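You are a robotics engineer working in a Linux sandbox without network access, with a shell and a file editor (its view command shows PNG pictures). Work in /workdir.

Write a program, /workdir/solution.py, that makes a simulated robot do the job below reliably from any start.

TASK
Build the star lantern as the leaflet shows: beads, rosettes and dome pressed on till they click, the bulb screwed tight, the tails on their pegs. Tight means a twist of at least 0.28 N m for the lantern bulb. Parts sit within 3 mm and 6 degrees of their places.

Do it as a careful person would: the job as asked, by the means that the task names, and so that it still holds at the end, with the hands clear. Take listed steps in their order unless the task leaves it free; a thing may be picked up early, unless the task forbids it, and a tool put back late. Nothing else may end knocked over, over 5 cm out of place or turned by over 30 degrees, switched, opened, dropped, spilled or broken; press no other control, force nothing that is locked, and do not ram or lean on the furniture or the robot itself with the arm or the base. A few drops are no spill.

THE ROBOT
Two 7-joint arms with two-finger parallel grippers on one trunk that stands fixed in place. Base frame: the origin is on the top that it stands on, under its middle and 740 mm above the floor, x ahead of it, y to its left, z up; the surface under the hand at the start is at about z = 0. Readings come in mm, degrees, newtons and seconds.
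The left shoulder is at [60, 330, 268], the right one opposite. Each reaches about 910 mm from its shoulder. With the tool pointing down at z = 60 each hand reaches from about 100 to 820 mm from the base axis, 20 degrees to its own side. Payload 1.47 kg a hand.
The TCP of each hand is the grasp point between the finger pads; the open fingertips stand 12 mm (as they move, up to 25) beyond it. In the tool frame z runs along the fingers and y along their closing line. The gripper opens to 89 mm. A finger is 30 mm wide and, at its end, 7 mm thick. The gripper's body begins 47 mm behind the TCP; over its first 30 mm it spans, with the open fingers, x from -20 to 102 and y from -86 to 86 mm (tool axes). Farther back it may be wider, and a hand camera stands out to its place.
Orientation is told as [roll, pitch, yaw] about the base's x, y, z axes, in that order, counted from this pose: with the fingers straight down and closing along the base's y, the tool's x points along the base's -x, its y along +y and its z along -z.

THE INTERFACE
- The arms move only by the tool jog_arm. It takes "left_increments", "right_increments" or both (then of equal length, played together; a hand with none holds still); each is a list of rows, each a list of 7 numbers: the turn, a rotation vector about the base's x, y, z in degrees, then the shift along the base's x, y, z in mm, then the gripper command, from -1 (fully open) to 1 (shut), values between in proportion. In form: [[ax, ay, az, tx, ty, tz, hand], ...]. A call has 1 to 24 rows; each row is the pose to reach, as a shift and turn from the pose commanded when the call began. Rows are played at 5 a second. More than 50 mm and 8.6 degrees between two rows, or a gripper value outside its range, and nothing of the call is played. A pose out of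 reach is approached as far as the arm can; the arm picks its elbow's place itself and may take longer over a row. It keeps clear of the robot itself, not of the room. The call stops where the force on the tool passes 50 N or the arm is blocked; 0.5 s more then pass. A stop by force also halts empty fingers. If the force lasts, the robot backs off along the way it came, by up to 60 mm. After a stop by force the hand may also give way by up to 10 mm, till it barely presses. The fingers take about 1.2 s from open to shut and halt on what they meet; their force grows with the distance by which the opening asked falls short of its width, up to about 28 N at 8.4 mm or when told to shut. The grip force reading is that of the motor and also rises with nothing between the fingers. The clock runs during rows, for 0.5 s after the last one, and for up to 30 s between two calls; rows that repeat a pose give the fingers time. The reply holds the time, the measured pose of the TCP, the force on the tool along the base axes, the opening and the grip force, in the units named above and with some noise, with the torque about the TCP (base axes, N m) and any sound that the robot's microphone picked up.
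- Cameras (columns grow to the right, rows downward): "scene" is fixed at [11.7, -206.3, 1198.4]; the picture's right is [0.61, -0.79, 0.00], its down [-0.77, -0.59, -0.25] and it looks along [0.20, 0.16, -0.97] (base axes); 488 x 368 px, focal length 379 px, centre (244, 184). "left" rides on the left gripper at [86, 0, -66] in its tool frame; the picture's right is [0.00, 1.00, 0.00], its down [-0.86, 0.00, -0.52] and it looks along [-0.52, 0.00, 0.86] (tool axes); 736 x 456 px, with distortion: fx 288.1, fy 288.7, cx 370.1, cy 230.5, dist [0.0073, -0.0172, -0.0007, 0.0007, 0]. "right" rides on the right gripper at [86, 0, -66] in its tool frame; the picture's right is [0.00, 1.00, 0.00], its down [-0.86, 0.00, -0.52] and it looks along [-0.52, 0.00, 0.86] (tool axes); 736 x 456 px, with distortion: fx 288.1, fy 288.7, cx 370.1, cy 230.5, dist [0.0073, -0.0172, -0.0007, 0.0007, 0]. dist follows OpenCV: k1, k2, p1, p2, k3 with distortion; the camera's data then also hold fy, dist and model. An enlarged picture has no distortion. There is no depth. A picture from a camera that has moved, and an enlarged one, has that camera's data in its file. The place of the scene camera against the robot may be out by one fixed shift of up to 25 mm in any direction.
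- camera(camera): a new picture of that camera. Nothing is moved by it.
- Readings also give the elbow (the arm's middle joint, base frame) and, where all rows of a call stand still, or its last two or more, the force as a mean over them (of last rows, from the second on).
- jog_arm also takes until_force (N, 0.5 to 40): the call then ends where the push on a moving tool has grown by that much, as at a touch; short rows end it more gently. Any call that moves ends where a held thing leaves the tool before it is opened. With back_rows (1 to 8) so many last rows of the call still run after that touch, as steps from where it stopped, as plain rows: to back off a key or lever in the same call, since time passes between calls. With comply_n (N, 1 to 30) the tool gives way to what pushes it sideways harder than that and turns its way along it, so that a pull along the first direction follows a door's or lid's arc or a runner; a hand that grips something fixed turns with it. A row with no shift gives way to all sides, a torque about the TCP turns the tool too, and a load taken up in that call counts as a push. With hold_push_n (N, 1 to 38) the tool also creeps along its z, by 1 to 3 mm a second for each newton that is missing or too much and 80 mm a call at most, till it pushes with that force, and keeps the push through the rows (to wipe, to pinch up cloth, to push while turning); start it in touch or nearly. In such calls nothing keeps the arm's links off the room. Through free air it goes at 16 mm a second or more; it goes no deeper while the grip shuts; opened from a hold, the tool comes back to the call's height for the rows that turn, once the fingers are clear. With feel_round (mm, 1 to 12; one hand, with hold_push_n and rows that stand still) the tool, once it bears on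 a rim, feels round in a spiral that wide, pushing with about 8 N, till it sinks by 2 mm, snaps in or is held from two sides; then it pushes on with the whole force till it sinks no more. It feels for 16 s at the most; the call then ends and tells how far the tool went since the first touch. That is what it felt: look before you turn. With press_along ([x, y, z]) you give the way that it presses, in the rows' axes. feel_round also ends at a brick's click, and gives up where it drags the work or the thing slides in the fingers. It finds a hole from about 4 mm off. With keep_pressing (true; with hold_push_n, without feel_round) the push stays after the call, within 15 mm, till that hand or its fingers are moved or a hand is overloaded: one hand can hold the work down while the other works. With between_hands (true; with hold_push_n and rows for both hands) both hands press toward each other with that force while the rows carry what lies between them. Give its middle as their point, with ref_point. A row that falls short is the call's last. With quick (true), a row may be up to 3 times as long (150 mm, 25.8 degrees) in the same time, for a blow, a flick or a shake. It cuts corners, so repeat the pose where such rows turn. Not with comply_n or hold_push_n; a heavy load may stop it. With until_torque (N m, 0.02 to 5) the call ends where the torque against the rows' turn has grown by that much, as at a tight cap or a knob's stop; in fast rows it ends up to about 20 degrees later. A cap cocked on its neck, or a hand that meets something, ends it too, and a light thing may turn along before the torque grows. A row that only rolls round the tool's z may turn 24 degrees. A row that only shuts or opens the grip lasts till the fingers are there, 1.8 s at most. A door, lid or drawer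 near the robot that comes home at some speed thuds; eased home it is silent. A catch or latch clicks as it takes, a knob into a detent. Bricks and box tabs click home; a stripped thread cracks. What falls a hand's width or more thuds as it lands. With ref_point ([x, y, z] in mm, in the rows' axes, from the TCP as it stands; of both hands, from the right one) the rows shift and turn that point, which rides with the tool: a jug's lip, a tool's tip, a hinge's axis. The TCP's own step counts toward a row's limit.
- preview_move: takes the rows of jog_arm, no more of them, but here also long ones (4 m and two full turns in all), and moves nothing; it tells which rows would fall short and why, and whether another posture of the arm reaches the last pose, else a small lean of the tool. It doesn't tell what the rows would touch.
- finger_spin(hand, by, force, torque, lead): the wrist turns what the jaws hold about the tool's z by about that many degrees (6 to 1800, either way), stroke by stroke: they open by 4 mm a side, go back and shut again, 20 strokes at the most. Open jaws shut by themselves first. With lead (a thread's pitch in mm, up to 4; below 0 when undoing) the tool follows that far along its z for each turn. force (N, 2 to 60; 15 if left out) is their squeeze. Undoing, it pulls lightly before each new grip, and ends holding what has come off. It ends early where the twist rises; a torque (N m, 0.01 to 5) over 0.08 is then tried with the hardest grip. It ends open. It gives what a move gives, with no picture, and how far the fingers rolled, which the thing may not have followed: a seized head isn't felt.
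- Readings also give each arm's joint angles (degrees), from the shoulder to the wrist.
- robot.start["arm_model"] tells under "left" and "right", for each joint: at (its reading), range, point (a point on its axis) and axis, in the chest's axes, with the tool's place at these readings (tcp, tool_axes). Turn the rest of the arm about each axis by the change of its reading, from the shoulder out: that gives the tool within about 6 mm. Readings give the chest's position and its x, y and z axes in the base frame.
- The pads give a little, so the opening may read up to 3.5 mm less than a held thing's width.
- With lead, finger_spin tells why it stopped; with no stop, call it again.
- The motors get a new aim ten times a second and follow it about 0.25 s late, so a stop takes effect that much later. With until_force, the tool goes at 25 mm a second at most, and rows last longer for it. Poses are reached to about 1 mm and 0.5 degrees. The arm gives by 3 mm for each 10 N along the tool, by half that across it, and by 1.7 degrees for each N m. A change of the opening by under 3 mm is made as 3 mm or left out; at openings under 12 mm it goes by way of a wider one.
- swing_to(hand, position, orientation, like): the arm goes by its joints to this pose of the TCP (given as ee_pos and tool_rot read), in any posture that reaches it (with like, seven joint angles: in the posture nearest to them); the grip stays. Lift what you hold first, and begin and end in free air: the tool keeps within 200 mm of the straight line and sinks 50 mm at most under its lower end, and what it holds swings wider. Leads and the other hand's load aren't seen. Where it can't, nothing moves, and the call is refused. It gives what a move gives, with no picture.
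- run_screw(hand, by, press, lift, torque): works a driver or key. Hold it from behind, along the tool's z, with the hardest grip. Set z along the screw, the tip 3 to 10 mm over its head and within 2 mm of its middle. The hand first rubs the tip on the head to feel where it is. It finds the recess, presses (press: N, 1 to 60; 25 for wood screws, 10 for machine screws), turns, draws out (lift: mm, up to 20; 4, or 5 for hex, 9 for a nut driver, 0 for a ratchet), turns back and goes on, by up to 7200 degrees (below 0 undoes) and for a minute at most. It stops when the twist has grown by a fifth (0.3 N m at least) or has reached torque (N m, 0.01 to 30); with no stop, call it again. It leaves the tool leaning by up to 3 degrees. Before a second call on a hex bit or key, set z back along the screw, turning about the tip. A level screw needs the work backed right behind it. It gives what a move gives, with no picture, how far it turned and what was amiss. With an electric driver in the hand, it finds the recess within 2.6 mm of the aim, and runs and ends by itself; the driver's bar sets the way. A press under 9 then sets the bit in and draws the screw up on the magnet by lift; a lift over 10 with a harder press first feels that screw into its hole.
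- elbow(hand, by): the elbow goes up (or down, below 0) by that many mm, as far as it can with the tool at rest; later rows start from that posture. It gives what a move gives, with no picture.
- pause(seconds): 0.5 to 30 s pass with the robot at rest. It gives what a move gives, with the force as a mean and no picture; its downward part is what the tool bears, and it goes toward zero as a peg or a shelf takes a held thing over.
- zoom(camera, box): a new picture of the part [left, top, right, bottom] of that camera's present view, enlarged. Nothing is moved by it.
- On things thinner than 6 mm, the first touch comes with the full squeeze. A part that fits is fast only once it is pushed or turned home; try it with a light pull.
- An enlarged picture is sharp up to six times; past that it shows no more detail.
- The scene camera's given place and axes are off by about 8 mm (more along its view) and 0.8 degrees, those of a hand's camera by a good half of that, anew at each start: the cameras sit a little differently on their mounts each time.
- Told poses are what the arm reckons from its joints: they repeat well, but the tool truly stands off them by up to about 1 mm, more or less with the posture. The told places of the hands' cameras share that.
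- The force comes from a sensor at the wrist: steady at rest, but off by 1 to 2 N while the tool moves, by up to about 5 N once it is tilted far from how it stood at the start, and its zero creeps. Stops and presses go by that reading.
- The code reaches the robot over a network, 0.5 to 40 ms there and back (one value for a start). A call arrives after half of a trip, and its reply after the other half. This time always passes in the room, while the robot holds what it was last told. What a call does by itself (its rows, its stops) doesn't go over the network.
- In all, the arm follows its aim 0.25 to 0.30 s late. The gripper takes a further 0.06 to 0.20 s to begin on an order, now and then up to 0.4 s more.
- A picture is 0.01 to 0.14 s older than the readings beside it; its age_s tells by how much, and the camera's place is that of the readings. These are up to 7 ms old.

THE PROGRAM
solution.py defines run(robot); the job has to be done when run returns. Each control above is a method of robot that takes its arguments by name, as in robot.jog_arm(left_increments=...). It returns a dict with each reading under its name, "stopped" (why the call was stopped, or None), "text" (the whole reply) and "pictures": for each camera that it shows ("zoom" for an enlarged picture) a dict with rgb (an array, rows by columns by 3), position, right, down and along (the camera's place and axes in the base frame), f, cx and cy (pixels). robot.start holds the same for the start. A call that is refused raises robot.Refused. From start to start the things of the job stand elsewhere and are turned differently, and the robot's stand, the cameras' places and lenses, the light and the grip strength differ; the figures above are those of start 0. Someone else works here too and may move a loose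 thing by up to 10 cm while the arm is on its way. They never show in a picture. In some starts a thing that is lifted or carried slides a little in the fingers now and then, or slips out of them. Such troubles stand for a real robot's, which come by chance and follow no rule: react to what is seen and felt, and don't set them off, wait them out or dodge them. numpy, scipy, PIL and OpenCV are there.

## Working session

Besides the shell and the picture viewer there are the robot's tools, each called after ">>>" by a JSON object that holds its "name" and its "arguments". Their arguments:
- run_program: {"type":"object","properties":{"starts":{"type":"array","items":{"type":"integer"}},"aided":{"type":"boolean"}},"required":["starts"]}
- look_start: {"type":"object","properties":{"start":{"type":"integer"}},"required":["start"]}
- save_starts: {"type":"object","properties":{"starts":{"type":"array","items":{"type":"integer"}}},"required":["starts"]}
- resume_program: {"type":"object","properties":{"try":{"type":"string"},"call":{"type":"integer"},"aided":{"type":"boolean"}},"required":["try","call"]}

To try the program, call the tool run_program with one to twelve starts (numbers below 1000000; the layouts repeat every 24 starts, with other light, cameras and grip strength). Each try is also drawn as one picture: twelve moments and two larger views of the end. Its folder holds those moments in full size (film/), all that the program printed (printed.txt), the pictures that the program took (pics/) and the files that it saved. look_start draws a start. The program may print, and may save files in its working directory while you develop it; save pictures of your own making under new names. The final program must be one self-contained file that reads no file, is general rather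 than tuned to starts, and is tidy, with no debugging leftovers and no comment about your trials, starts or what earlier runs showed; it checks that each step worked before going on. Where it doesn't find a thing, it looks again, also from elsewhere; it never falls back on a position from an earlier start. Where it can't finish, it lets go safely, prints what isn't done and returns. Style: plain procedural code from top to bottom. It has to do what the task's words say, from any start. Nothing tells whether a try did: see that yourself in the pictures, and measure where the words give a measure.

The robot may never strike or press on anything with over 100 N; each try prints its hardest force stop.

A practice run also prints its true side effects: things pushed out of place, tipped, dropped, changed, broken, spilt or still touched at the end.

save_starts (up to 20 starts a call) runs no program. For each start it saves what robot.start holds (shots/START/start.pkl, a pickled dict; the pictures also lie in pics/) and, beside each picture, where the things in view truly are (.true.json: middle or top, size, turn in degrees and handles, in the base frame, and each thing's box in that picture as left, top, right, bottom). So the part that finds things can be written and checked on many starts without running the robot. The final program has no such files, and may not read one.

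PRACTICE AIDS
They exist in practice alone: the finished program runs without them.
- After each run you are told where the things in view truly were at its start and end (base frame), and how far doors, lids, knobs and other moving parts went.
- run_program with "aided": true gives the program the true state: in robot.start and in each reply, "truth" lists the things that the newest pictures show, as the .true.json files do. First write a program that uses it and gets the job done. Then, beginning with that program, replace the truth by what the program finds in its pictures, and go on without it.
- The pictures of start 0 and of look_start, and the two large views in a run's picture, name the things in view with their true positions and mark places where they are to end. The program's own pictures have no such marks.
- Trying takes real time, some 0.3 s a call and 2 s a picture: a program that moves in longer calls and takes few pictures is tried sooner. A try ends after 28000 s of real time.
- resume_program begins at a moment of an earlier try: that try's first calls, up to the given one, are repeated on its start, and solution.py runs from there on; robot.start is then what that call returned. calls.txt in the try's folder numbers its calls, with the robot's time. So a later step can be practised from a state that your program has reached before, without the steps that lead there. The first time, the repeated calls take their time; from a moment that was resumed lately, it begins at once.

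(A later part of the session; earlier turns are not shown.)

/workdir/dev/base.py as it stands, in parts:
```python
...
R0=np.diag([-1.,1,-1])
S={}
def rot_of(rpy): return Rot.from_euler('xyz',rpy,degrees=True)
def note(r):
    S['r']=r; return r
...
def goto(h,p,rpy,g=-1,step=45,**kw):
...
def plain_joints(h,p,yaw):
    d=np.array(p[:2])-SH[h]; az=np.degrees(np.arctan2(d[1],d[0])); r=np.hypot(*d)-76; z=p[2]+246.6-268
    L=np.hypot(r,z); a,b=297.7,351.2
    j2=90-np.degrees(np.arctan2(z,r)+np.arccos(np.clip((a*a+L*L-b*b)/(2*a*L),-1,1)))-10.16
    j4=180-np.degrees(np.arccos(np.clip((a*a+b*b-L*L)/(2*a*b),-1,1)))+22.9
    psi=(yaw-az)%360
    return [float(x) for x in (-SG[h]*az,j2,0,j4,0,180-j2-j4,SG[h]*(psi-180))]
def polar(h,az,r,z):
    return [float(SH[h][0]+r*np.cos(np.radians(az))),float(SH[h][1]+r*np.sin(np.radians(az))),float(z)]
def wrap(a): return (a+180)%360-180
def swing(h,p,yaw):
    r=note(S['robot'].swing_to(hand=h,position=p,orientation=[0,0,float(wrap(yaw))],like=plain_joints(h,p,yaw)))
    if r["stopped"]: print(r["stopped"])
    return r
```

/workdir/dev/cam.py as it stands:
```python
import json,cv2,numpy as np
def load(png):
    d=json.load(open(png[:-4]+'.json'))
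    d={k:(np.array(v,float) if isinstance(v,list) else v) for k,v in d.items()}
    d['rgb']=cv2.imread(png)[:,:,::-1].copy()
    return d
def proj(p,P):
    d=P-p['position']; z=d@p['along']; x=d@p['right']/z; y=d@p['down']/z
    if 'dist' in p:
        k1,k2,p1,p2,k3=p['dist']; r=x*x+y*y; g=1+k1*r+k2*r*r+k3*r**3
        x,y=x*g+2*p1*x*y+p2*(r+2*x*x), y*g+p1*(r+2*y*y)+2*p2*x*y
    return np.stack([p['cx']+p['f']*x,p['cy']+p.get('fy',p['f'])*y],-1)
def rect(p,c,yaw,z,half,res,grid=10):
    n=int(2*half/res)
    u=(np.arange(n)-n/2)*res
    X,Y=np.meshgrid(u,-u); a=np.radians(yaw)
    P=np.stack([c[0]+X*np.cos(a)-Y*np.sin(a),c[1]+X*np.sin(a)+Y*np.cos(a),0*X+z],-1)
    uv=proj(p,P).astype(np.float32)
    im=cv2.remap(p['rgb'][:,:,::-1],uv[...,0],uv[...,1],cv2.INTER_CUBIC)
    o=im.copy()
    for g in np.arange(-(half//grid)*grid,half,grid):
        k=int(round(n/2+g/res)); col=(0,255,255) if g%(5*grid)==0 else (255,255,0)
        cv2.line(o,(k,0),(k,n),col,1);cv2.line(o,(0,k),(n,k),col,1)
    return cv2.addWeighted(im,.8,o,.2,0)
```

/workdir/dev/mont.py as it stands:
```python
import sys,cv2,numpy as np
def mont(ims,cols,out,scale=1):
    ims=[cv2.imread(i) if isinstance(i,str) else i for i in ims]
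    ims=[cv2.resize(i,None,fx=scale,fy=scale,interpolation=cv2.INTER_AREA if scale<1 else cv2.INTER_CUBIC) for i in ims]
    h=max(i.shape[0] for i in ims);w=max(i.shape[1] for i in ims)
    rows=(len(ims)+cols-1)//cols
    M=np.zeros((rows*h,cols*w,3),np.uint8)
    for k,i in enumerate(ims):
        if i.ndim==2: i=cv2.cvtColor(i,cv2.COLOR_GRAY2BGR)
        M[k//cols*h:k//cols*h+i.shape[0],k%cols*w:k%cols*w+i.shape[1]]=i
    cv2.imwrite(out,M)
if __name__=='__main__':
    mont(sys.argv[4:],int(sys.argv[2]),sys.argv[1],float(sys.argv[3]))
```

View /workdir/pics/a.png

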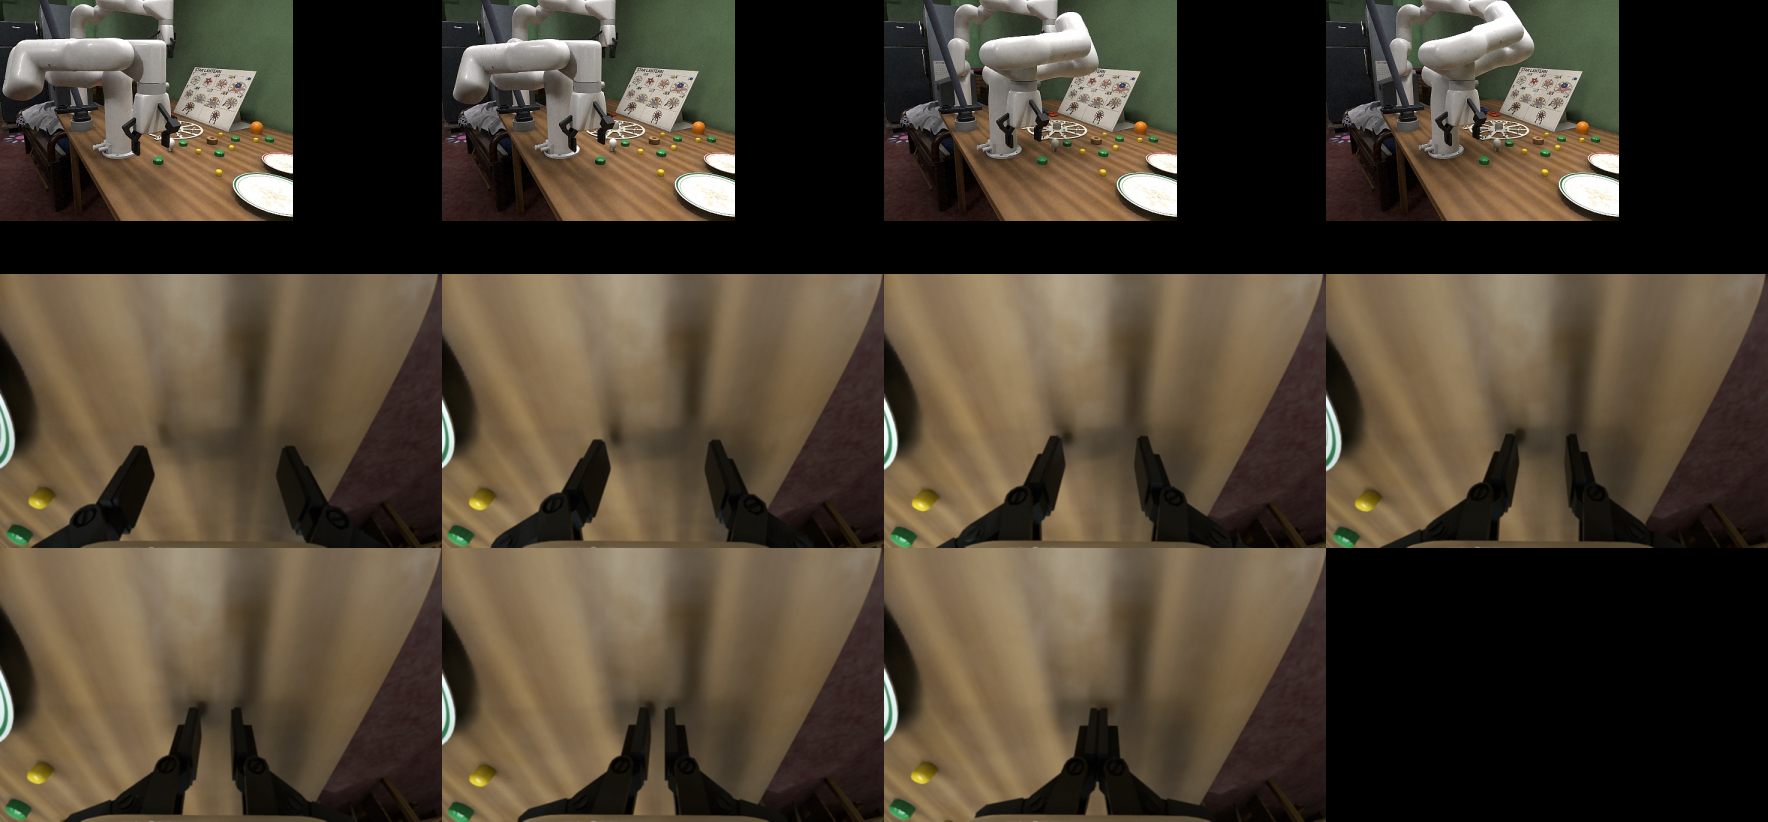

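```bash
cd /workdir
python3 -c "import matplotlib; print(matplotlib.__version__)"; python3 - <<'E'
import sys,glob,pickle; sys.path.insert(0,'dev')
from cam import *
from mont import mont
st={}
off={'red star point':[(-30,15,8),(-30,-15,8),(35,0,8)],'blue collar':[(38,0,4),(-38,0,4)],'pink lantern tail':[(30,0,6),(15,0,6)],'yellow bead':[(0,0,9)],'green rosette':[(5,0,12),(-5,0,12)],'lantern frame':[(0,-36,6),(20,32,6),(-20,32,6)]}
for d in sorted(glob.glob('runs/00[78]_*')):
    T={(t['name'],tuple(t['centre'])):t for t in pickle.load(open(d+'/truth.pkl','rb'))}
    for f in sorted(glob.glob(d+'/pics/*.png'))[3:11]:
        p=load(f); hsv=cv2.cvtColor(cv2.GaussianBlur(p['rgb'].astype(np.float32)/255,(0,0),0.8),cv2.COLOR_RGB2HSV)
        for t in T.values():
            a=np.radians(t['yaw']); R=np.array([[np.cos(a),-np.sin(a),0],[np.sin(a),np.cos(a),0],[0,0,1]])
            L=[(t['name'],o) for o in off[t['name']]]
            if 'frame' in t['name']: L+=[('table',(95*np.cos(b),2.5+95*np.sin(b),0)) for b in np.radians(np.arange(0,360,36))]
            for n,o in L:
                P=R@o+[*t['centre'][:2],0]
                if (P-p['position'])@p['along']<100 or np.linalg.norm(P-p['position'])>620: continue
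                u,v=proj(p,P)
                if 5<u<730 and 5<v<285: st.setdefault(n,[]).append(hsv[int(v),int(u)])
img=np.zeros((500,1440,3),np.uint8)
cols={'red star point':(0,0,255),'blue collar':(255,100,0),'pink lantern tail':(255,0,255),'yellow bead':(0,255,255),'green rosette':(0,255,0),'lantern frame':(255,255,255),'table':(40,100,160)}
for n,a in st.items():
    a=np.array(a); a[:,0]=(a[:,0]+90)%360-90
    print(n,len(a)); print(np.round(np.percentile(a,[1,5,25,50,75,95,99],axis=0).T,2))
    for h,s,v in a: cv2.circle(img,(int((h+90)*4),int(499-s*499)),1,cols[n],-1)
for h in range(-90,270,30): cv2.putText(img,str(h),((h+90)*4,12),0,.4,(200,200,200)); cv2.line(img,((h+90)*4,0),((h+90)*4,500),(60,60,60))
cv2.imwrite('pics/a.png',img)
mont([sorted(glob.glob(d+'/pics/*.png'))[3 if k%2 else 8] for k,d in enumerate(sorted(glob.glob('runs/00[78]_*')))][:20],4,'pics/b.png',0.62)
E
```

```text
lantern frame 183
[[3.5000e+01 3.8560e+01 4.3640e+01 5.1890e+01 6.9610e+01 1.1252e+02
  1.4524e+02]
 [3.0000e-02 5.0000e-02 6.0000e-02 9.0000e-02 1.3000e-01 1.8000e-01
  2.4000e-01]
 [3.5000e-01 6.2000e-01 7.0000e-01 7.5000e-01 8.3000e-01 9.1000e-01
  9.6000e-01]]
table 603
[[25.78 26.92 28.42 29.32 30.58 32.73 34.16]
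 [ 0.24  0.3   0.36  0.4   0.44  0.5   0.53]
 [ 0.35  0.38  0.44  0.47  0.52  0.59  0.63]]
red star point 690
[[-0.1   1.64  3.42  4.21  6.17 19.34 35.6 ]
 [ 0.2   0.46  0.64  0.71  0.75  0.79  0.82]
 [ 0.33  0.45  0.56  0.63  0.69  0.78  0.86]]
blue collar 138
[[2.7120e+01 2.1765e+02 2.1921e+02 2.2046e+02 2.2166e+02 2.2430e+02
  2.2894e+02]
 [9.0000e-02 3.0000e-01 5.6000e-01 6.6000e-01 7.1000e-01 7.6000e-01
  7.8000e-01]
 [3.1000e-01 3.6000e-01 4.1000e-01 4.8000e-01 5.5000e-01 6.6000e-01
  7.3000e-01]]
pink lantern tail 237
[[-45.2  -44.52 -40.92 -38.24 -34.59 -26.44  36.74]
 [  0.35   0.4    0.54   0.64   0.69   0.73   0.75]
 [  0.34   0.37   0.45   0.5    0.56   0.66   0.76]]
yellow bead 202
[[30.63 39.68 44.33 45.9  47.77 49.59 53.77]
 [ 0.18  0.6   0.69  0.73  0.8   0.91  0.96]
 [ 0.31  0.43  0.63  0.75  0.85  0.93  0.98]]
green rosette 263
[[3.2690e+01 7.2630e+01 1.2732e+02 1.3202e+02 1.3528e+02 1.3815e+02
  1.4068e+02]
 [6.0000e-02 2.0000e-01 4.1000e-01 4.7000e-01 5.4000e-01 6.1000e-01
  6.6000e-01]
 [3.7000e-01 4.4000e-01 5.3000e-01 5.7000e-01 6.2000e-01 7.2000e-01
  7.7000e-01]]Traceback (most recent call last):
  File "<string>", line 1, in <module>
    import matplotlib; print(matplotlib.__version__)
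    ^^^^^^^^^^^^^^^^^
ModuleNotFoundError: No module named 'matplotlib'
```

View /workdir/pics/a.png

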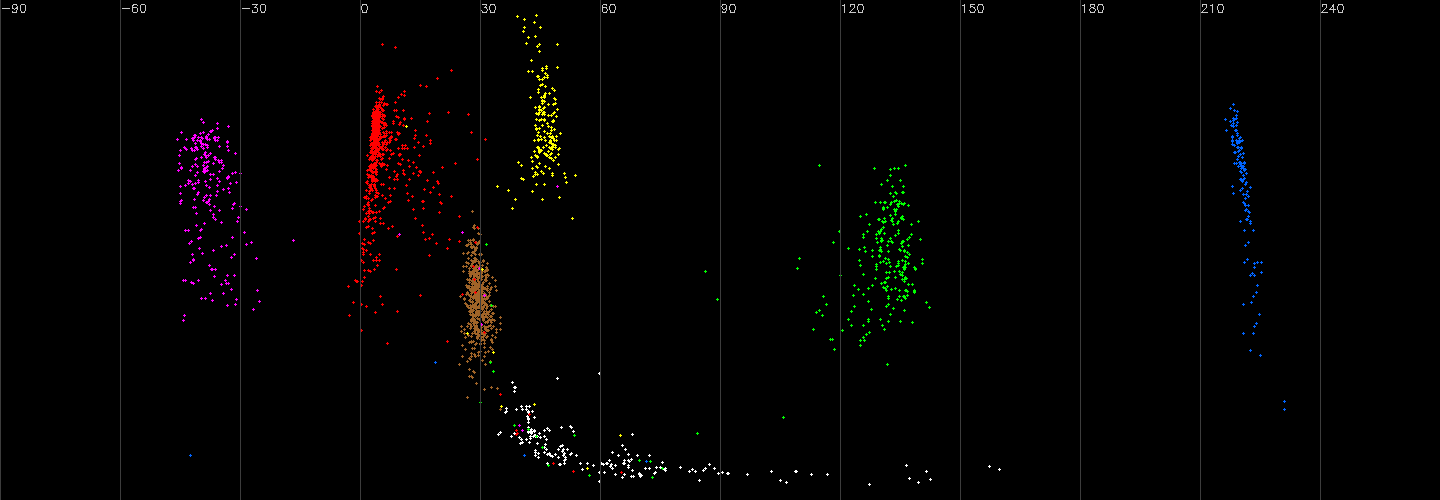

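View /workdir/pics/b.png

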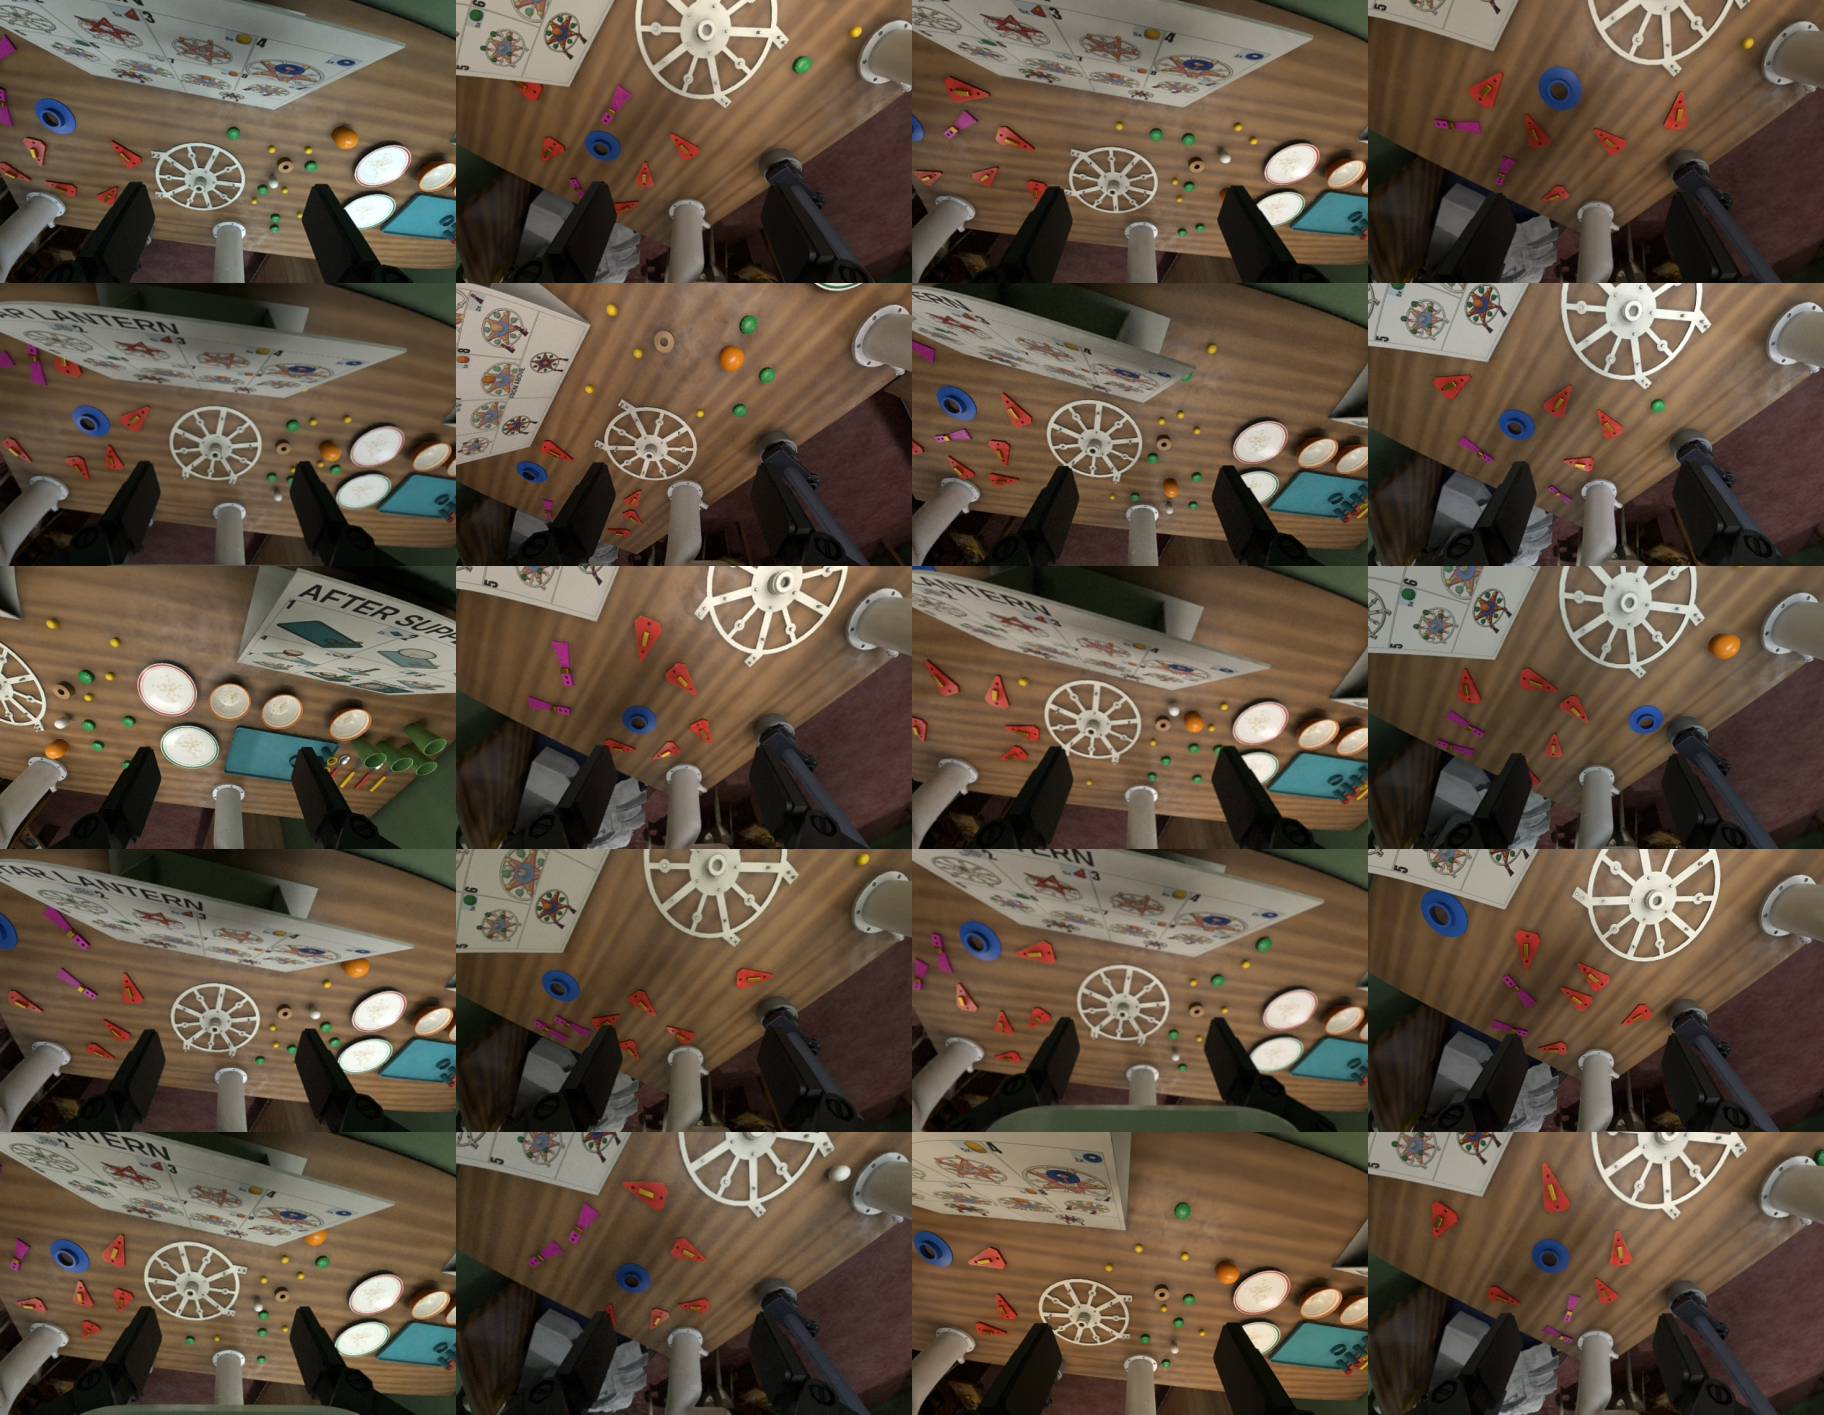

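```bash
cd /workdir; cat dev/base.py > solution.py; cat >> solution.py <<'E'
def camto(h,target,dist,pitch,yaw=0):
    R=rot_of([0,pitch,yaw]).as_matrix()@R0
    along=R@np.array([-0.52,0,0.855])
    c=np.array(target)-along*dist
    p=[float(x) for x in c-R@np.array([86,0,-66.])]
    try:
        note(S['robot'].swing_to(hand=h,position=[p[0],p[1],max(p[2],170)],orientation=[0,0,float(wrap(yaw))],like=plain_joints(h,p,yaw)))
    except S['robot'].Refused as e:
        print('ref',h,p,yaw); return False
    goto(h,p,[0,pitch,yaw]); note(S['robot'].pause(seconds=0.5))
    S['pic']=S['robot'].camera(camera=h)['pictures'][h]
    D.append({'hand':h,'wide':S['pic'],'zoom':{},'read':{k:v for k,v in S['r'].items() if k.startswith(h)}})
    return True
def zoomat(h,name,P,half):
    pic=S['pic']
    d=np.array(P)-pic['position']; z=d@pic['along']
    u=pic['cx']+pic['f']*(d@pic['right'])/z; v=pic['cy']+pic['f']*(d@pic['down'])/z
    w=max(38,half*pic['f']/z)
    if not (w*1.6<u<736-w*1.6 and w<v<456-w): return
    D[-1]['zoom'][name]=S['robot'].zoom(camera=h,box=[int(u-w*1.6),int(v-w),int(u+w*1.6),int(v+w)])['pictures']['zoom']
D=[]
def run(robot):
    S['robot']=robot; note(robot.start)
    F=[292,-188,10]
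    things={'hub':([292,-188,25],45),'point':([346,34,5],55),'collar':([422,202,5],58),'tail':([424,336,5],60),'bulb':([352,-417,25],32),'bead':([246,-375,9],20),'rosette':([300,-387,9],25),'dome':([530,-540,28],42),'tab':([362,-54,12],25),'peg':([299,-292,12],20),'rpeg':([285,-91,12],20)}
    h='left'
    for T,dist,pitch,yaw,names in ((F,250,30,0,['hub']),(F,220,0,0,['hub','tab','point']),(F,200,0,-30,['hub','peg','rpeg']),(F,220,0,60,['tab','point','collar']),(F,220,0,180,['hub','point','tab']),(F,230,0,-120,['hub']),(F,260,-35,-100,['hub','peg','rpeg','tab']),(F,170,0,-100,['hub']),
          ([346,34,5],200,0,-100,['point']),([346,34,5],220,-35,-120,['point']),([346,34,5],180,0,30,['point']),
          ([422,202,5],200,0,-100,['collar']),([422,202,5],220,-35,-100,['collar']),([422,202,5],200,0,90,['collar','tail']),
          ([424,336,5],200,0,-100,['tail','collar']),([424,336,5],220,-35,-100,['tail']),([424,336,5],180,0,180,['tail']),([424,336,5],180,0,40,['tail'])):
        if camto(h,T,dist,pitch,yaw):
            for n in names: zoomat(h,n,*things[n])
    swing(h,polar(h,80,330,330),260)
    h='right'
    for T,dist,pitch,yaw,names in ((F,250,20,0,['hub']),(F,220,0,180,['hub','bead','rosette','bulb']),(F,200,0,-90,['bead','rosette','bulb','dome']),(F,220,0,120,[]),(F,260,-25,-60,['bulb','dome']),
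          ([310,-390,10],200,0,90,['bead','rosette','bulb']),([310,-390,10],260,-35,110,['bead','rosette','bulb']),([310,-390,10],200,0,170,['bead','rosette','bulb']),([310,-390,10],250,-40,-100,['bead','rosette','bulb']),([300,-387,10],200,30,0,['rosette']),
          ([530,-540,28],220,0,110,['dome']),([530,-540,28],260,-38,-60,['dome','bulb']),([530,-540,28],200,0,20,['dome'])):
        if camto(h,T,dist,pitch,yaw):
            for n in names: zoomat(h,n,*things[n])
    pickle.dump(D,open('D.pkl','wb'))
E
python3 - <<'E'
import pickle,numpy as np
from scipy.spatial.transform import Rotation as Rot
A=[]
for i in range(24):
    d=pickle.load(open(f'/workdir/shots/{i}/start.pkl','rb'))
    for h in ('left','right'):
        R=Rot.from_euler('xyz',d[h+'_tool_rot'],degrees=True).as_matrix()@np.diag([-1,1,-1.]); p=d['pictures'][h]
        A.append([*(R.T@(p['position']-d[h+'_ee_pos'])),*(R.T@p['along']),p['cx'],p['cy'],p['fy'],*p['dist'][:2]])
print(np.round(np.mean(A,0),4)); print(np.round(np.std(A,0),4))
E
```

```text
[ 8.65617e+01  1.14000e-02 -6.60263e+01 -5.17200e-01  3.00000e-04
  8.55900e-01  3.70100e+02  2.30500e+02  2.88700e+02  7.30000e-03
 -1.72000e-02]
[0.4207 0.3664 0.1996 0.0008 0.0009 0.0005 0.     0.     0.     0.
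 0.    ]
```

>>> {"name": "run_program", "arguments": {"starts": [0], "aided": true}}

```text
start 0: the program ran to its end; ended at 157 s after 178 calls; force stops 0; side effects: none; picture: runs/011_start0/film.png
truly, at the start (base frame, mm): lantern frame middle [292.0, -186.0, 21.0], turned -176.0 degrees; red star point middle [293.0, 285.0, 10.0], turned 176.0 degrees; red star point middle [165.0, 95.0, 10.0], turned -32.0 degrees; red star point middle [163.0, 252.0, 10.0], turned 74.0 degrees; red star point middle [186.0, 392.0, 10.0], turned -111.0 degrees; red star point middle [346.0, 34.0, 10.0], turned 43.0 degrees; blue collar middle [422.0, 202.0, 9.0], turned -9.0 degrees; pink lantern tail middle [555.0, 305.0, 7.0], turned -52.0 degrees; pink lantern tail middle [424.0, 336.0, 7.0], turned 166.0 degrees; yellow bead middle [470.0, -463.0, 9.0], turned -60.0 degrees; green rosette middle [176.0, -474.0, 9.0], turned -47.0 degrees; yellow bead middle [315.0, -455.0, 9.0], turned 168.0 degrees; green rosette middle [300.0, -387.0, 9.0], turned 127.0 degrees; yellow bead middle [246.0, -375.0, 9.0], turned 176.0 degrees; green rosette middle [117.0, -491.0, 9.0], turned -170.0 degrees; yellow bead middle [213.0, -550.0, 9.0], turned -78.0 degrees
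truly, at the end (base frame, mm): lantern frame middle [292.0, -186.0, 21.0], turned -176.0 degrees; red star point middle [293.0, 285.0, 10.0], turned 176.0 degrees; red star point middle [165.0, 95.0, 10.0], turned -32.0 degrees; red star point middle [163.0, 252.0, 10.0], turned 74.0 degrees; red star point middle [186.0, 392.0, 10.0], turned -111.0 degrees; red star point middle [346.0, 34.0, 10.0], turned 43.0 degrees; blue collar middle [422.0, 202.0, 9.0], turned -9.0 degrees; pink lantern tail middle [555.0, 305.0, 7.0], turned -52.0 degrees; pink lantern tail middle [424.0, 336.0, 7.0], turned 166.0 degrees; yellow bead middle [470.0, -463.0, 9.0], turned -60.0 degrees; green rosette middle [300.0, -387.0, 9.0], turned 127.0 degrees; green rosette middle [117.0, -491.0, 9.0], turned -170.0 degrees; green rosette middle [420.0, -495.0, 9.0], turned -171.0 degrees; yellow bead middle [452.0, -365.0, 9.0], turned 168.0 degrees; green rosette middle [476.0, -252.0, 9.0], turned 108.0 degrees; lantern bulb middle [356.0, -398.0, 23.0], turned -85.0 degrees
```

```bash
cd /workdir; mkdir -p src; cat > dev/v0.py <<'E'
import numpy as np, cv2, pickle
from scipy.spatial.transform import Rotation
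from scipy.optimize import least_squares
from scipy.ndimage import gaussian_filter1d, map_coordinates
def pose(xyz=(0,0,0),yaw=0,pitch=0,roll=0):
    T=np.eye(4); T[:3,:3]=Rotation.from_euler('xyz',[roll,pitch,yaw],degrees=True).as_matrix(); T[:3,3]=xyz; return T
def nudge(v):
    T=np.eye(4); T[:3,:3]=Rotation.from_rotvec(v[3:6],degrees=True).as_matrix(); T[:3,3]=v[:3]; return T
def offset(T): return np.r_[T[:3,3],Rotation.from_matrix(T[:3,:3]).as_rotvec(degrees=True)]
inv=np.linalg.inv
def apply(T,P): return np.asarray(P,float)@T[:3,:3].T+T[:3,3]
def told(p):
    T=np.eye(4); T[:3,:3]=Rotation.from_matrix(np.array([p['right'],p['down'],p['along']]).T).as_matrix(); T[:3,3]=p['position']; return T
def pixel(p,C):
    x=C[...,0]/C[...,2]; y=C[...,1]/C[...,2]
    if 'dist' in p:
        k1,k2,p1,p2,k3=p['dist']; r=np.minimum(x*x+y*y,3); g=1+k1*r+k2*r*r+k3*r**3
        x,y=x*g+2*p1*x*y+p2*(r+2*x*x), y*g+p1*(r+2*y*y)+2*p2*x*y
    return np.stack([p['cx']+p['f']*x,p['cy']+p.get('fy',p['f'])*y],-1)
G0=dict(z=6,Ro=137,Ri=127,Rh=50,W=8,w=5,rp=97,Rp=11,tx=80,tw=11,ty=142)
def frame_edges(g):
    P=[];N=[];K=[]
    def arc(c,r,a,s,k):
        n=np.c_[np.cos(np.radians(a)),np.sin(np.radians(a))]; P.append(c+r*n); N.append(s*n); K.extend([k]*len(a))
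    def line(a,b,n,cnt,k):
        P.append(np.linspace(a,b,cnt)); N.append(np.tile(n,(cnt,1))); K.extend([k]*cnt)
    a=np.arange(0,360,1.); arc(np.zeros(2),g['Ro'],a[(abs(abs(a-270)-36)>9)],1,'Ro')
    for k in range(10):
        a=90+36*k; d=np.array([np.cos(np.radians(a)),np.sin(np.radians(a))]); n=np.array([-d[1],d[0]])
        arc(np.zeros(2),g['Ri'],a+np.arange(6,31,1.),-1,'Ri'); arc(np.zeros(2),g['Rh'],a+np.arange(13,24,2.),1,'Rh')
        for s in (1,-1):
            if k%2==0: line(54*d+s*g['W']*n,123*d+s*g['W']*n,s*n,24,'W')
            else:
                line(54*d+s*g['w']*n,84*d+s*g['w']*n,s*n,12,'w'); line(110*d+s*g['w']*n,123*d+s*g['w']*n,s*n,6,'w')
                arc(g['rp']*d,g['Rp'],a+s*np.arange(45,136,15.),1,'Rp')
    for s in (1,-1):
        line([s*(g['tx']+g['tw']),-108],[s*(g['tx']+g['tw']),-139],[s,0],10,'to'); line([s*(g['tx']-g['tw']),-123],[s*(g['tx']-g['tw']),-139],[-s,0],6,'ti')
        line([s*72,-g['ty']],[s*88,-g['ty']],[0,-1],6,'te')
    P=np.vstack(P);N=np.vstack(N)
    return np.c_[P,np.full(len(P),g['z'])],np.c_[N,np.zeros(len(P))],np.array(K)
def match_frame(p,M,P,N,w):
    C=apply(M,P); uv=pixel(p,C); t=pixel(p,apply(M,P+0.1*np.cross(N,[0,0,1])))-uv; t/=np.linalg.norm(t,axis=1)[:,None]
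    n=np.c_[t[:,1],-t[:,0]]; n*=np.sign(((pixel(p,apply(M,P+0.1*N))-uv)*n).sum(1))[:,None]
    s=np.arange(-w-2,w+2.01,.25); q=uv[:,None]+n[:,None]*s[None,:,None]
    im=p['rgb'].astype(np.float32)@np.float32([.2,.4,.4]); H,W=im.shape
    pr=np.mean([map_coordinates(im,np.moveaxis((q+t[:,None]*k)[...,::-1],-1,0),order=1,mode='nearest') for k in (-1,0,1)],0)
    gr=-gaussian_filter1d(pr,3,axis=1,order=1)*4
    i=gr[:,8:-8].argmax(1)+8; r=np.arange(len(i)); a,b,c=gr[r,i-1],gr[r,i],gr[r,i+1]
    ok=(b>a)&(b>c)&(C[:,2]>20)&(uv[:,0]>8)&(uv[:,0]<W-8)&(uv[:,1]>8)&(uv[:,1]<H-8)&(b>0.08*pr[r,i-6])&(pr[r,i+8]>22)&(b>5)
    d=s[i]+.25*.5*(a-c)/np.where(ok,a-2*b+c,1)
    return uv+n*d[:,None],n,ok
E
python3 - <<'E'
import sys; sys.path.insert(0,'dev')
from v0 import *
np.set_printoptions(precision=2,suppress=True,linewidth=160)
D=pickle.load(open('runs/011_start0/D.pkl','rb'))
F=pose([292.2,-188.5,0],-176); P,N,K=frame_edges(G0)
for i,d in enumerate(D):
    h=d['hand']; r=d['read'][h+'_tool_rot']; Tt=pose(d['read'][h+'_ee_pos'],r[2],r[1],r[0])@np.diag([-1,1,-1,1.])
    p=d['wide']; C=told(p); M=inv(C)@F
    for w in (12,8,4,2,2):
        q,n,ok=match_frame(p,M,P,N,w)
        if ok.sum()<50: break
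        s=least_squares(lambda v:((pixel(p,apply(M@nudge(v),P[ok]))-q[ok])*n[ok]).sum(1),np.zeros(6),loss='cauchy',f_scale=w/6); M=M@nudge(s.x)
    else:
        far=((apply(inv(M),[0,0,0])-P)*N).sum(1)[ok]<0
        print(i,h,(inv(Tt)@C)[:3,3],ok.sum(),'far %.2f %.2f near %.2f %.2f'%(np.median(s.fun[far]),np.median(abs(s.fun[far])),np.median(s.fun[~far]),np.median(abs(s.fun[~far]))),offset(inv(C)@F@inv(M)),list(d['zoom']))
        d['M']=M; d['n']=ok.sum(); continue
    print(i,h,list(d['zoom']))
pickle.dump(D,open('dev/D.pkl','wb'))
E
```

```text
0 left [ 86.52  -0.2  -65.86] 1104 far -0.02 0.10 near -0.23 0.24 [-0.25  0.52  5.97  0.22  0.26  0.32] ['hub']
1 left [ 86.89   0.1  -66.05] 1093 far -0.07 0.16 near -0.17 0.22 [-0.03  1.22  5.9   0.25  0.19  0.31] ['hub', 'tab', 'point']
2 left [ 86.52  -0.2  -66.2 ] 1012 far -0.08 0.16 near -0.12 0.20 [-0.47  0.24  5.59  0.29  0.15  0.29] ['hub', 'peg', 'rpeg']
3 left [ 86.64   0.37 -65.85] 1115 far -0.07 0.14 near -0.18 0.21 [-0.48  2.06  6.56  0.1   0.2   0.29] ['tab', 'point']
4 left [ 86.14   0.15 -66.  ] 1094 far -0.04 0.15 near -0.13 0.19 [-3.    1.32  6.46  0.1   0.05  0.21] ['hub', 'tab']
5 left [ 86.57  -0.2  -65.75] 1116 far -0.05 0.15 near -0.11 0.16 [-2.52  0.57  5.5   0.2   0.05  0.2 ] ['hub']
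6 left [ 86.54  -0.39 -65.87] 1077 far -0.19 0.22 near -0.32 0.35 [-1.74  0.66  5.06  0.15  0.04  0.1 ] ['hub', 'peg', 'rpeg', 'tab']
7 left [ 86.42  -0.44 -65.8 ] 906 far -0.01 0.19 near -0.04 0.22 [-2.12  0.01  5.47  0.23  0.06  0.21] ['hub']
8 left [ 86.57  -0.16 -66.05] 829 far -0.21 0.23 near -0.20 0.21 [-1.1  -0.12  5.64  0.15  0.09  0.18] ['point']
9 left [ 86.45  -0.08 -65.97] 1025 far -0.48 0.52 near -0.43 0.44 [-0.81  1.6   4.87  0.19 -0.03  0.07] ['point']
10 left [ 86.6    0.14 -66.15] 223 far 0.01 0.12 near -0.01 0.12 [-0.63  2.59  7.37  0.28  0.11  0.29] ['point']
11 left [ 86.31  -0.42 -66.1 ] 176 far -0.36 0.38 near -0.16 0.18 [ 9.8   8.2   5.64  1.06 -1.09  0.93] ['collar']
12 left [ 86.59   0.07 -65.76] 589 far 0.10 1.00 near 0.09 0.77 [-81.46 -84.68 -23.61  -7.48   7.85  -1.74] ['collar']
13 left ['collar', 'tail']
14 left ['tail', 'collar']
15 left [ 86.53  -0.17 -66.08] 710 far -0.09 0.68 near -0.13 0.97 [ 48.52 -87.7  -70.96  -4.81  -2.97   1.57] ['tail']
16 left ['tail']
17 left ['tail']
18 right [ 86.71  -0.59 -65.92] 1145 far -0.04 0.12 near -0.11 0.17 [ 4.6   2.13  4.94  0.47 -0.73  0.1 ] ['hub']
19 right [ 86.17   0.88 -65.9 ] 1105 far -0.04 0.15 near -0.15 0.20 [ 1.72  1.8   5.16  0.3  -0.32  0.19] ['hub', 'bead', 'rosette']
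20 right [ 85.83  -0.03 -65.7 ] 1019 far -0.06 0.14 near -0.08 0.19 [ 3.28  0.47  4.72  0.16 -0.56  0.07] ['bead', 'rosette']
21 right [ 86.95   0.19 -66.05] 1111 far -0.09 0.15 near -0.16 0.19 [ 2.64  3.13  5.58  0.52 -0.34  0.2 ] []
22 right [ 86.21  -0.66 -65.98] 1109 far -0.20 0.23 near -0.25 0.27 [ 5.08  1.36  4.73  0.07 -0.57  0.1 ] ['bulb', 'dome']
23 right [ 87.07   0.53 -66.1 ] 883 far -0.20 0.21 near -0.21 0.22 [ 4.39  2.47  5.94  0.35 -0.29  0.2 ] ['bead', 'rosette', 'bulb']
24 right [ 86.97   0.71 -66.65] 1021 far -0.45 0.47 near -0.29 0.31 [ 4.48  2.4   7.19  0.14 -0.35  0.13] ['bead', 'rosette', 'bulb']
25 right [ 86.45   0.55 -66.25] 753 far -0.14 0.17 near -0.14 0.16 [ 2.67  2.89  5.96  0.2  -0.4   0.18] ['bead', 'rosette', 'bulb']
26 right [ 86.14  -0.03 -65.36] 416 far -0.03 0.21 near -0.10 0.30 [ 3.33  2.19  5.22  0.27 -0.67  0.06] ['bead', 'rosette', 'bulb']
27 right [ 86.55  -0.69 -65.76] 720 far -0.03 0.12 near -0.06 0.12 [ 3.63  0.05  4.56  0.5  -0.59  0.13] ['rosette']
28 right [ 86.9    0.84 -66.15] 460 far -0.37 0.37 near -0.17 0.18 [ 7.9   0.69  6.12  0.14 -0.57  0.38] ['dome']
29 right ['dome']
30 right ['dome']
```

```bash
cd /workdir; cat > dev/t1.py <<'E'
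import sys; sys.path.insert(0,'dev')
from v0 import *
np.set_printoptions(precision=2,suppress=True,linewidth=160)
D=pickle.load(open('dev/D.pkl','rb'))
use=[0,1,2,3,4,5,6,7,8,18,19,20,21,22,23,25,27]
g=dict(G0); keys=[k for k in g if k not in('z','Ro')]
obs=[]
P,N,K=frame_edges(g)
for i in use:
    d=D[i]; obs.append(match_frame(d['wide'],d['M'],P,N,2))
def res(x,det=False):
    gg=dict(g,**dict(zip(keys,x[:len(keys)]))); P,N,K=frame_edges(gg); out=[]
    for j,i in enumerate(use):
        q,n,ok=obs[j]; M=D[i]['M']@nudge(x[len(keys)+2+6*j:][:6]); far=((apply(inv(D[i]['M']),[0,0,0])-P0)*N).sum(1)[ok]<0
        out.append(((pixel(D[i]['wide'],apply(M,P[ok]))-q[ok])*n[ok]).sum(1)+np.where(far,x[len(keys)],x[len(keys)+1]))
    return out if det else np.concatenate(out)
P0=P
s=least_squares(res,np.r_[[g[k] for k in keys],0,0,np.zeros(6*len(use))],loss='cauchy',f_scale=.25)
print(dict(zip(keys,np.round(s.x,2))),s.x[len(keys):][:2],np.median(abs(s.fun)))
R=np.full((len(use),len(P)),np.nan)
for j,r in enumerate(res(s.x,1)): R[j,obs[j][2]]=r
m=np.nanmedian(R,0); a=np.degrees(np.arctan2(P[:,1],P[:,0]))
for k in('Ro','Ri'):
    sel=K==k; sp=[(abs(np.nanmean(m[sel]*np.exp(1j*np.radians(a[sel]*f)))),f,np.degrees(np.angle(np.nanmean(m[sel]*np.exp(1j*np.radians(a[sel]*f)))))) for f in range(1,100)]
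    print(k,np.array(sorted(sp)[-3:])); print(m[sel][:50])
for j,i in enumerate(use): D[i]['M']=D[i]['M']@nudge(s.x[len(keys)+2+6*j:][:6])
def tool(d):
    h=d['hand']; r=d['read'][h+'_tool_rot']; return pose(d['read'][h+'_ee_pos'],r[2],r[1],r[0])@np.diag([-1,1,-1,1.])
mount=inv(tool(D[0]))@told(D[0]['wide'])
for i in use: print(i,offset(inv(tool(D[i]))@told(D[i]['wide'])@inv(mount)))
for h in('left','right'):
  for name,fn in (('cam',lambda d:told(d['wide'])),('tool',lambda d:tool(d)@mount)):
    V=[D[i] for i in use if D[i]['hand']==h]
    def r(x): return np.concatenate([offset(inv(pose([292.2,-188.5,0],-176)@nudge([*x[6:9],0,0,x[9]]))@fn(d)@nudge(x)@d['M'])*[1,1,1,3,3,3] for d in V])
    s=least_squares(r,np.zeros(10)); print(h,name,s.x,np.std(s.fun.reshape(-1,6),0)/[1,1,1,3,3,3])
E
python3 dev/t1.py
```

```text
{'Ri': np.float64(127.27), 'Rh': np.float64(49.69), 'W': np.float64(7.7), 'w': np.float64(4.69), 'rp': np.float64(97.38), 'Rp': np.float64(10.86), 'tx': np.float64(80.15), 'tw': np.float64(10.75), 'ty': np.float64(143.04)} [0.33 0.45] 0.11149159644117423
Ro [[   0.01   45.    109.59]
 [   0.02   80.    178.  ]
 [   0.09   40.   -179.33]]
[-0.24 -0.17 -0.01  0.08  0.1   0.1   0.07 -0.06 -0.21 -0.28 -0.2  -0.01  0.06  0.12  0.11  0.08 -0.01 -0.13 -0.28 -0.16 -0.02  0.16  0.11  0.1   0.07 -0.
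 -0.14 -0.23 -0.12 -0.01  0.11  0.14  0.11  0.1  -0.01 -0.14 -0.21 -0.12 -0.05  0.06  0.1   0.08  0.08  0.01 -0.12 -0.23 -0.15  0.01  0.1   0.08]
Ri [[ 0.03 80.   -2.51]
 [ 0.04 50.   -1.5 ]
 [ 0.08 40.   -0.83]]
[-0.14 -0.03  0.12  0.19  0.05 -0.05 -0.11 -0.15 -0.14 -0.14 -0.04  0.09  0.24  0.16 -0.02 -0.06 -0.11 -0.13 -0.13 -0.02  0.11  0.25  0.1   0.02 -0.11 -0.06
  0.03  0.11  0.25  0.15 -0.01 -0.08 -0.12 -0.18 -0.11 -0.04  0.12  0.34  0.22  0.02 -0.08 -0.14 -0.17 -0.08  0.01  0.13  0.18  0.08 -0.08 -0.17]
0 [ 0.  0.  0.  0.  0. -0.]
1 [ 0.35  0.22 -0.21  0.08 -0.01 -0.01]
2 [ 0.05  0.05 -0.27  0.04  0.05 -0.07]
3 [ 0.18  0.56  0.1   0.04  0.06 -0.02]
4 [-0.37  0.47 -0.12 -0.    0.01 -0.08]
5 [-0.01  0.09  0.03  0.01 -0.06 -0.07]
6 [-0.08 -0.16 -0.13  0.09 -0.08 -0.08]
7 [-0.17 -0.19 -0.02 -0.   -0.06 -0.03]
8 [ 0.03 -0.08 -0.21  0.08 -0.02  0.02]
18 [ 0.24 -0.44  0.01  0.03  0.04  0.02]
19 [-0.42  1.03 -0.13  0.02 -0.06  0.01]
20 [-0.71  0.14  0.14  0.06 -0.02 -0.02]
21 [ 0.49  0.39 -0.11 -0.01  0.06  0.01]
22 [-0.3  -0.45 -0.1   0.06  0.01 -0.05]
23 [ 0.61  0.72 -0.16  0.04  0.06 -0.02]
25 [-0.09  0.79 -0.41  0.04 -0.01 -0.06]
27 [ 0.   -0.43  0.07  0.   -0.02 -0.04]
left cam [-2.1   0.71  6.6   0.16  0.29 -0.02 -0.4   1.74 -0.77  0.31] [0.12 0.1  0.15 0.06 0.02 0.02]
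left tool [-1.76  0.8   6.38  0.14  0.25 -0.03 -0.75  1.63 -0.62  0.27] [0.1  0.17 0.13 0.06 0.03 0.04]
right cam [ 2.7   0.87  6.43  0.31 -0.31 -0.19 -0.09  0.54 -1.67  0.34] [0.41 0.44 0.35 0.08 0.12 0.02]
right tool [ 2.91  1.17  6.02  0.32 -0.33 -0.25 -0.43 -0.12 -1.31  0.37] [0.39 0.39 0.41 0.08 0.12 0.03]
```

```bash
cd /workdir; python3 - <<'E'
s=open('dev/v0.py').read()
s=s.replace("P.append(c+r*n); N.append(s*n)","P.append(c+r*n*(np.cos(np.radians(4.5))/np.cos(np.radians(a%9-4.5))[:,None] if r>100 else 1)); N.append(s*n)").replace("G0=dict(z=6,","G0=dict(z=6,")
open('dev/v0.py','w').write(s)
s=open('dev/t1.py').read()
s=s.replace("for i in use: print(i,offset","for i in []: print(i,offset").replace("; print(m[sel][:50])","").replace("print(h,name,s.x,","FIX[h,name]=s.x; print(h,name,s.x,").replace("def tool(d)","FIX={}\ndef tool(d)")
s+='''
for i,d in enumerate(D):
    x=FIX[d['hand'],'cam']; F=pose([292.2,-188.5,0],-176)
    d['C']=F@inv(d['M']) if i in use else F@inv(F@nudge([*x[6:9],0,0,x[9]]))@told(d['wide'])@nudge(x)
    d['exact']=i in use
pickle.dump(D,open('dev/D2.pkl','wb'))
'''
open('dev/t1.py','w').write(s)
E
python3 dev/t1.py
cat > dev/rv.py <<'E'
import sys; sys.path.insert(0,'dev')
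from v0 import *
from mont import mont
np.set_printoptions(precision=2,suppress=True,linewidth=160)
D=pickle.load(open('dev/D2.pkl','rb')); F=pose([292.2,-188.5,0],-176)
def plane(p,C,T,xr,yr,res,grid=2,gain=1.3):
    x=np.arange(xr[0],xr[1],res); y=np.arange(yr[1],yr[0],-res); X,Y=np.meshgrid(x,y)
    uv=pixel(p,apply(inv(C)@T,np.stack([X,Y,0*X],-1))).astype(np.float32)
    im=cv2.remap(p['rgb'][:,:,::-1],uv[...,0],uv[...,1],cv2.INTER_CUBIC); im=(255*(im/255)**(1/gain)).astype(np.uint8); o=im.copy()
    for g in range(-200,200,grid):
        col=(0,255,255) if g%10==0 else (255,255,0)
        k=int(round((g-xr[0])/res)); cv2.line(o,(k,0),(k,9999),col,1)
        j=int(round((yr[1]-g)/res)); cv2.line(o,(0,j),(9999,j),col,1)
    o=cv2.addWeighted(im,.8,o,.2,0)
    for g in range(-200,200,10):
        cv2.putText(o,str(g),(int((g-xr[0])/res),10),0,.4,(255,255,255)); cv2.putText(o,str(g),(0,int((yr[1]-g)/res)),0,.4,(255,255,255))
    return o
def side(i,name,P,xr,yr,res):
    C=D[i]['C']; d=np.array(P[:2])-C[:2,3]; a=np.degrees(np.arctan2(d[1],d[0]))
    print(i,name,'elev',np.degrees(np.arctan2(C[2,3]-10,np.hypot(*d))))
    return plane(D[i]['zoom'][name],C,pose([*P[:2],0],a-90,0,90),xr,yr,res)
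E
python3 - <<'E'
import sys; sys.path.insert(0,'dev')
from rv import *
a=[side(6,'hub',F[:3,3],(-25,25),(-4,50),.1),side(6,'peg',apply(F,[0,104,0]),(-14,14),(-2,28),.056),side(6,'rpeg',apply(F,[0,-97,0]),(-14,14),(-6,24),.056),side(6,'tab',apply(F,[-80,-135,0]),(-14,14),(-4,26),.056),side(6,'hub',apply(F,[-24.7,-34,0]),(-14,14),(-6,24),.056),
 plane(D[3]['zoom']['tab'],D[3]['C'],F@pose([0,0,6]),(-100,-60),(-150,-108),.08)]
mont(a,3,'pics/a.png')
E
```

```text
{'Ri': np.float64(127.25), 'Rh': np.float64(49.59), 'W': np.float64(7.68), 'w': np.float64(4.69), 'rp': np.float64(97.17), 'Rp': np.float64(10.84), 'tx': np.float64(79.97), 'tw': np.float64(10.73), 'ty': np.float64(142.73)} [0.32 0.45] 0.09349255974742088
Ro [[  0.01  16.   -28.82]
 [  0.01  80.    15.06]
 [  0.01  40.    -0.27]]
Ri [[  0.01   4.   -67.53]
 [  0.01   2.   -25.29]
 [  0.01  10.    -1.5 ]]
left cam [-2.09  0.73  7.04  0.15  0.29 -0.02 -0.44  1.69 -0.71  0.31] [0.12 0.09 0.12 0.06 0.02 0.02]
left tool [-1.75  0.83  6.82  0.13  0.25 -0.03 -0.79  1.58 -0.56  0.27] [0.11 0.07 0.1  0.06 0.02 0.04]
right cam [ 2.71  0.79  7.11  0.31 -0.32 -0.18 -0.07  0.7  -1.86  0.34] [0.4  0.39 0.3  0.08 0.12 0.02]
right tool [ 2.92  1.09  6.7   0.32 -0.33 -0.24 -0.41  0.04 -1.5   0.36] [0.38 0.35 0.37 0.08 0.12 0.03]
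6 hub elev 23.72051084026669
6 peg elev 17.016847765462593
6 rpeg elev 36.00594796148353
6 tab elev 46.85344309083705
6 hub elev 27.6898714646565
```

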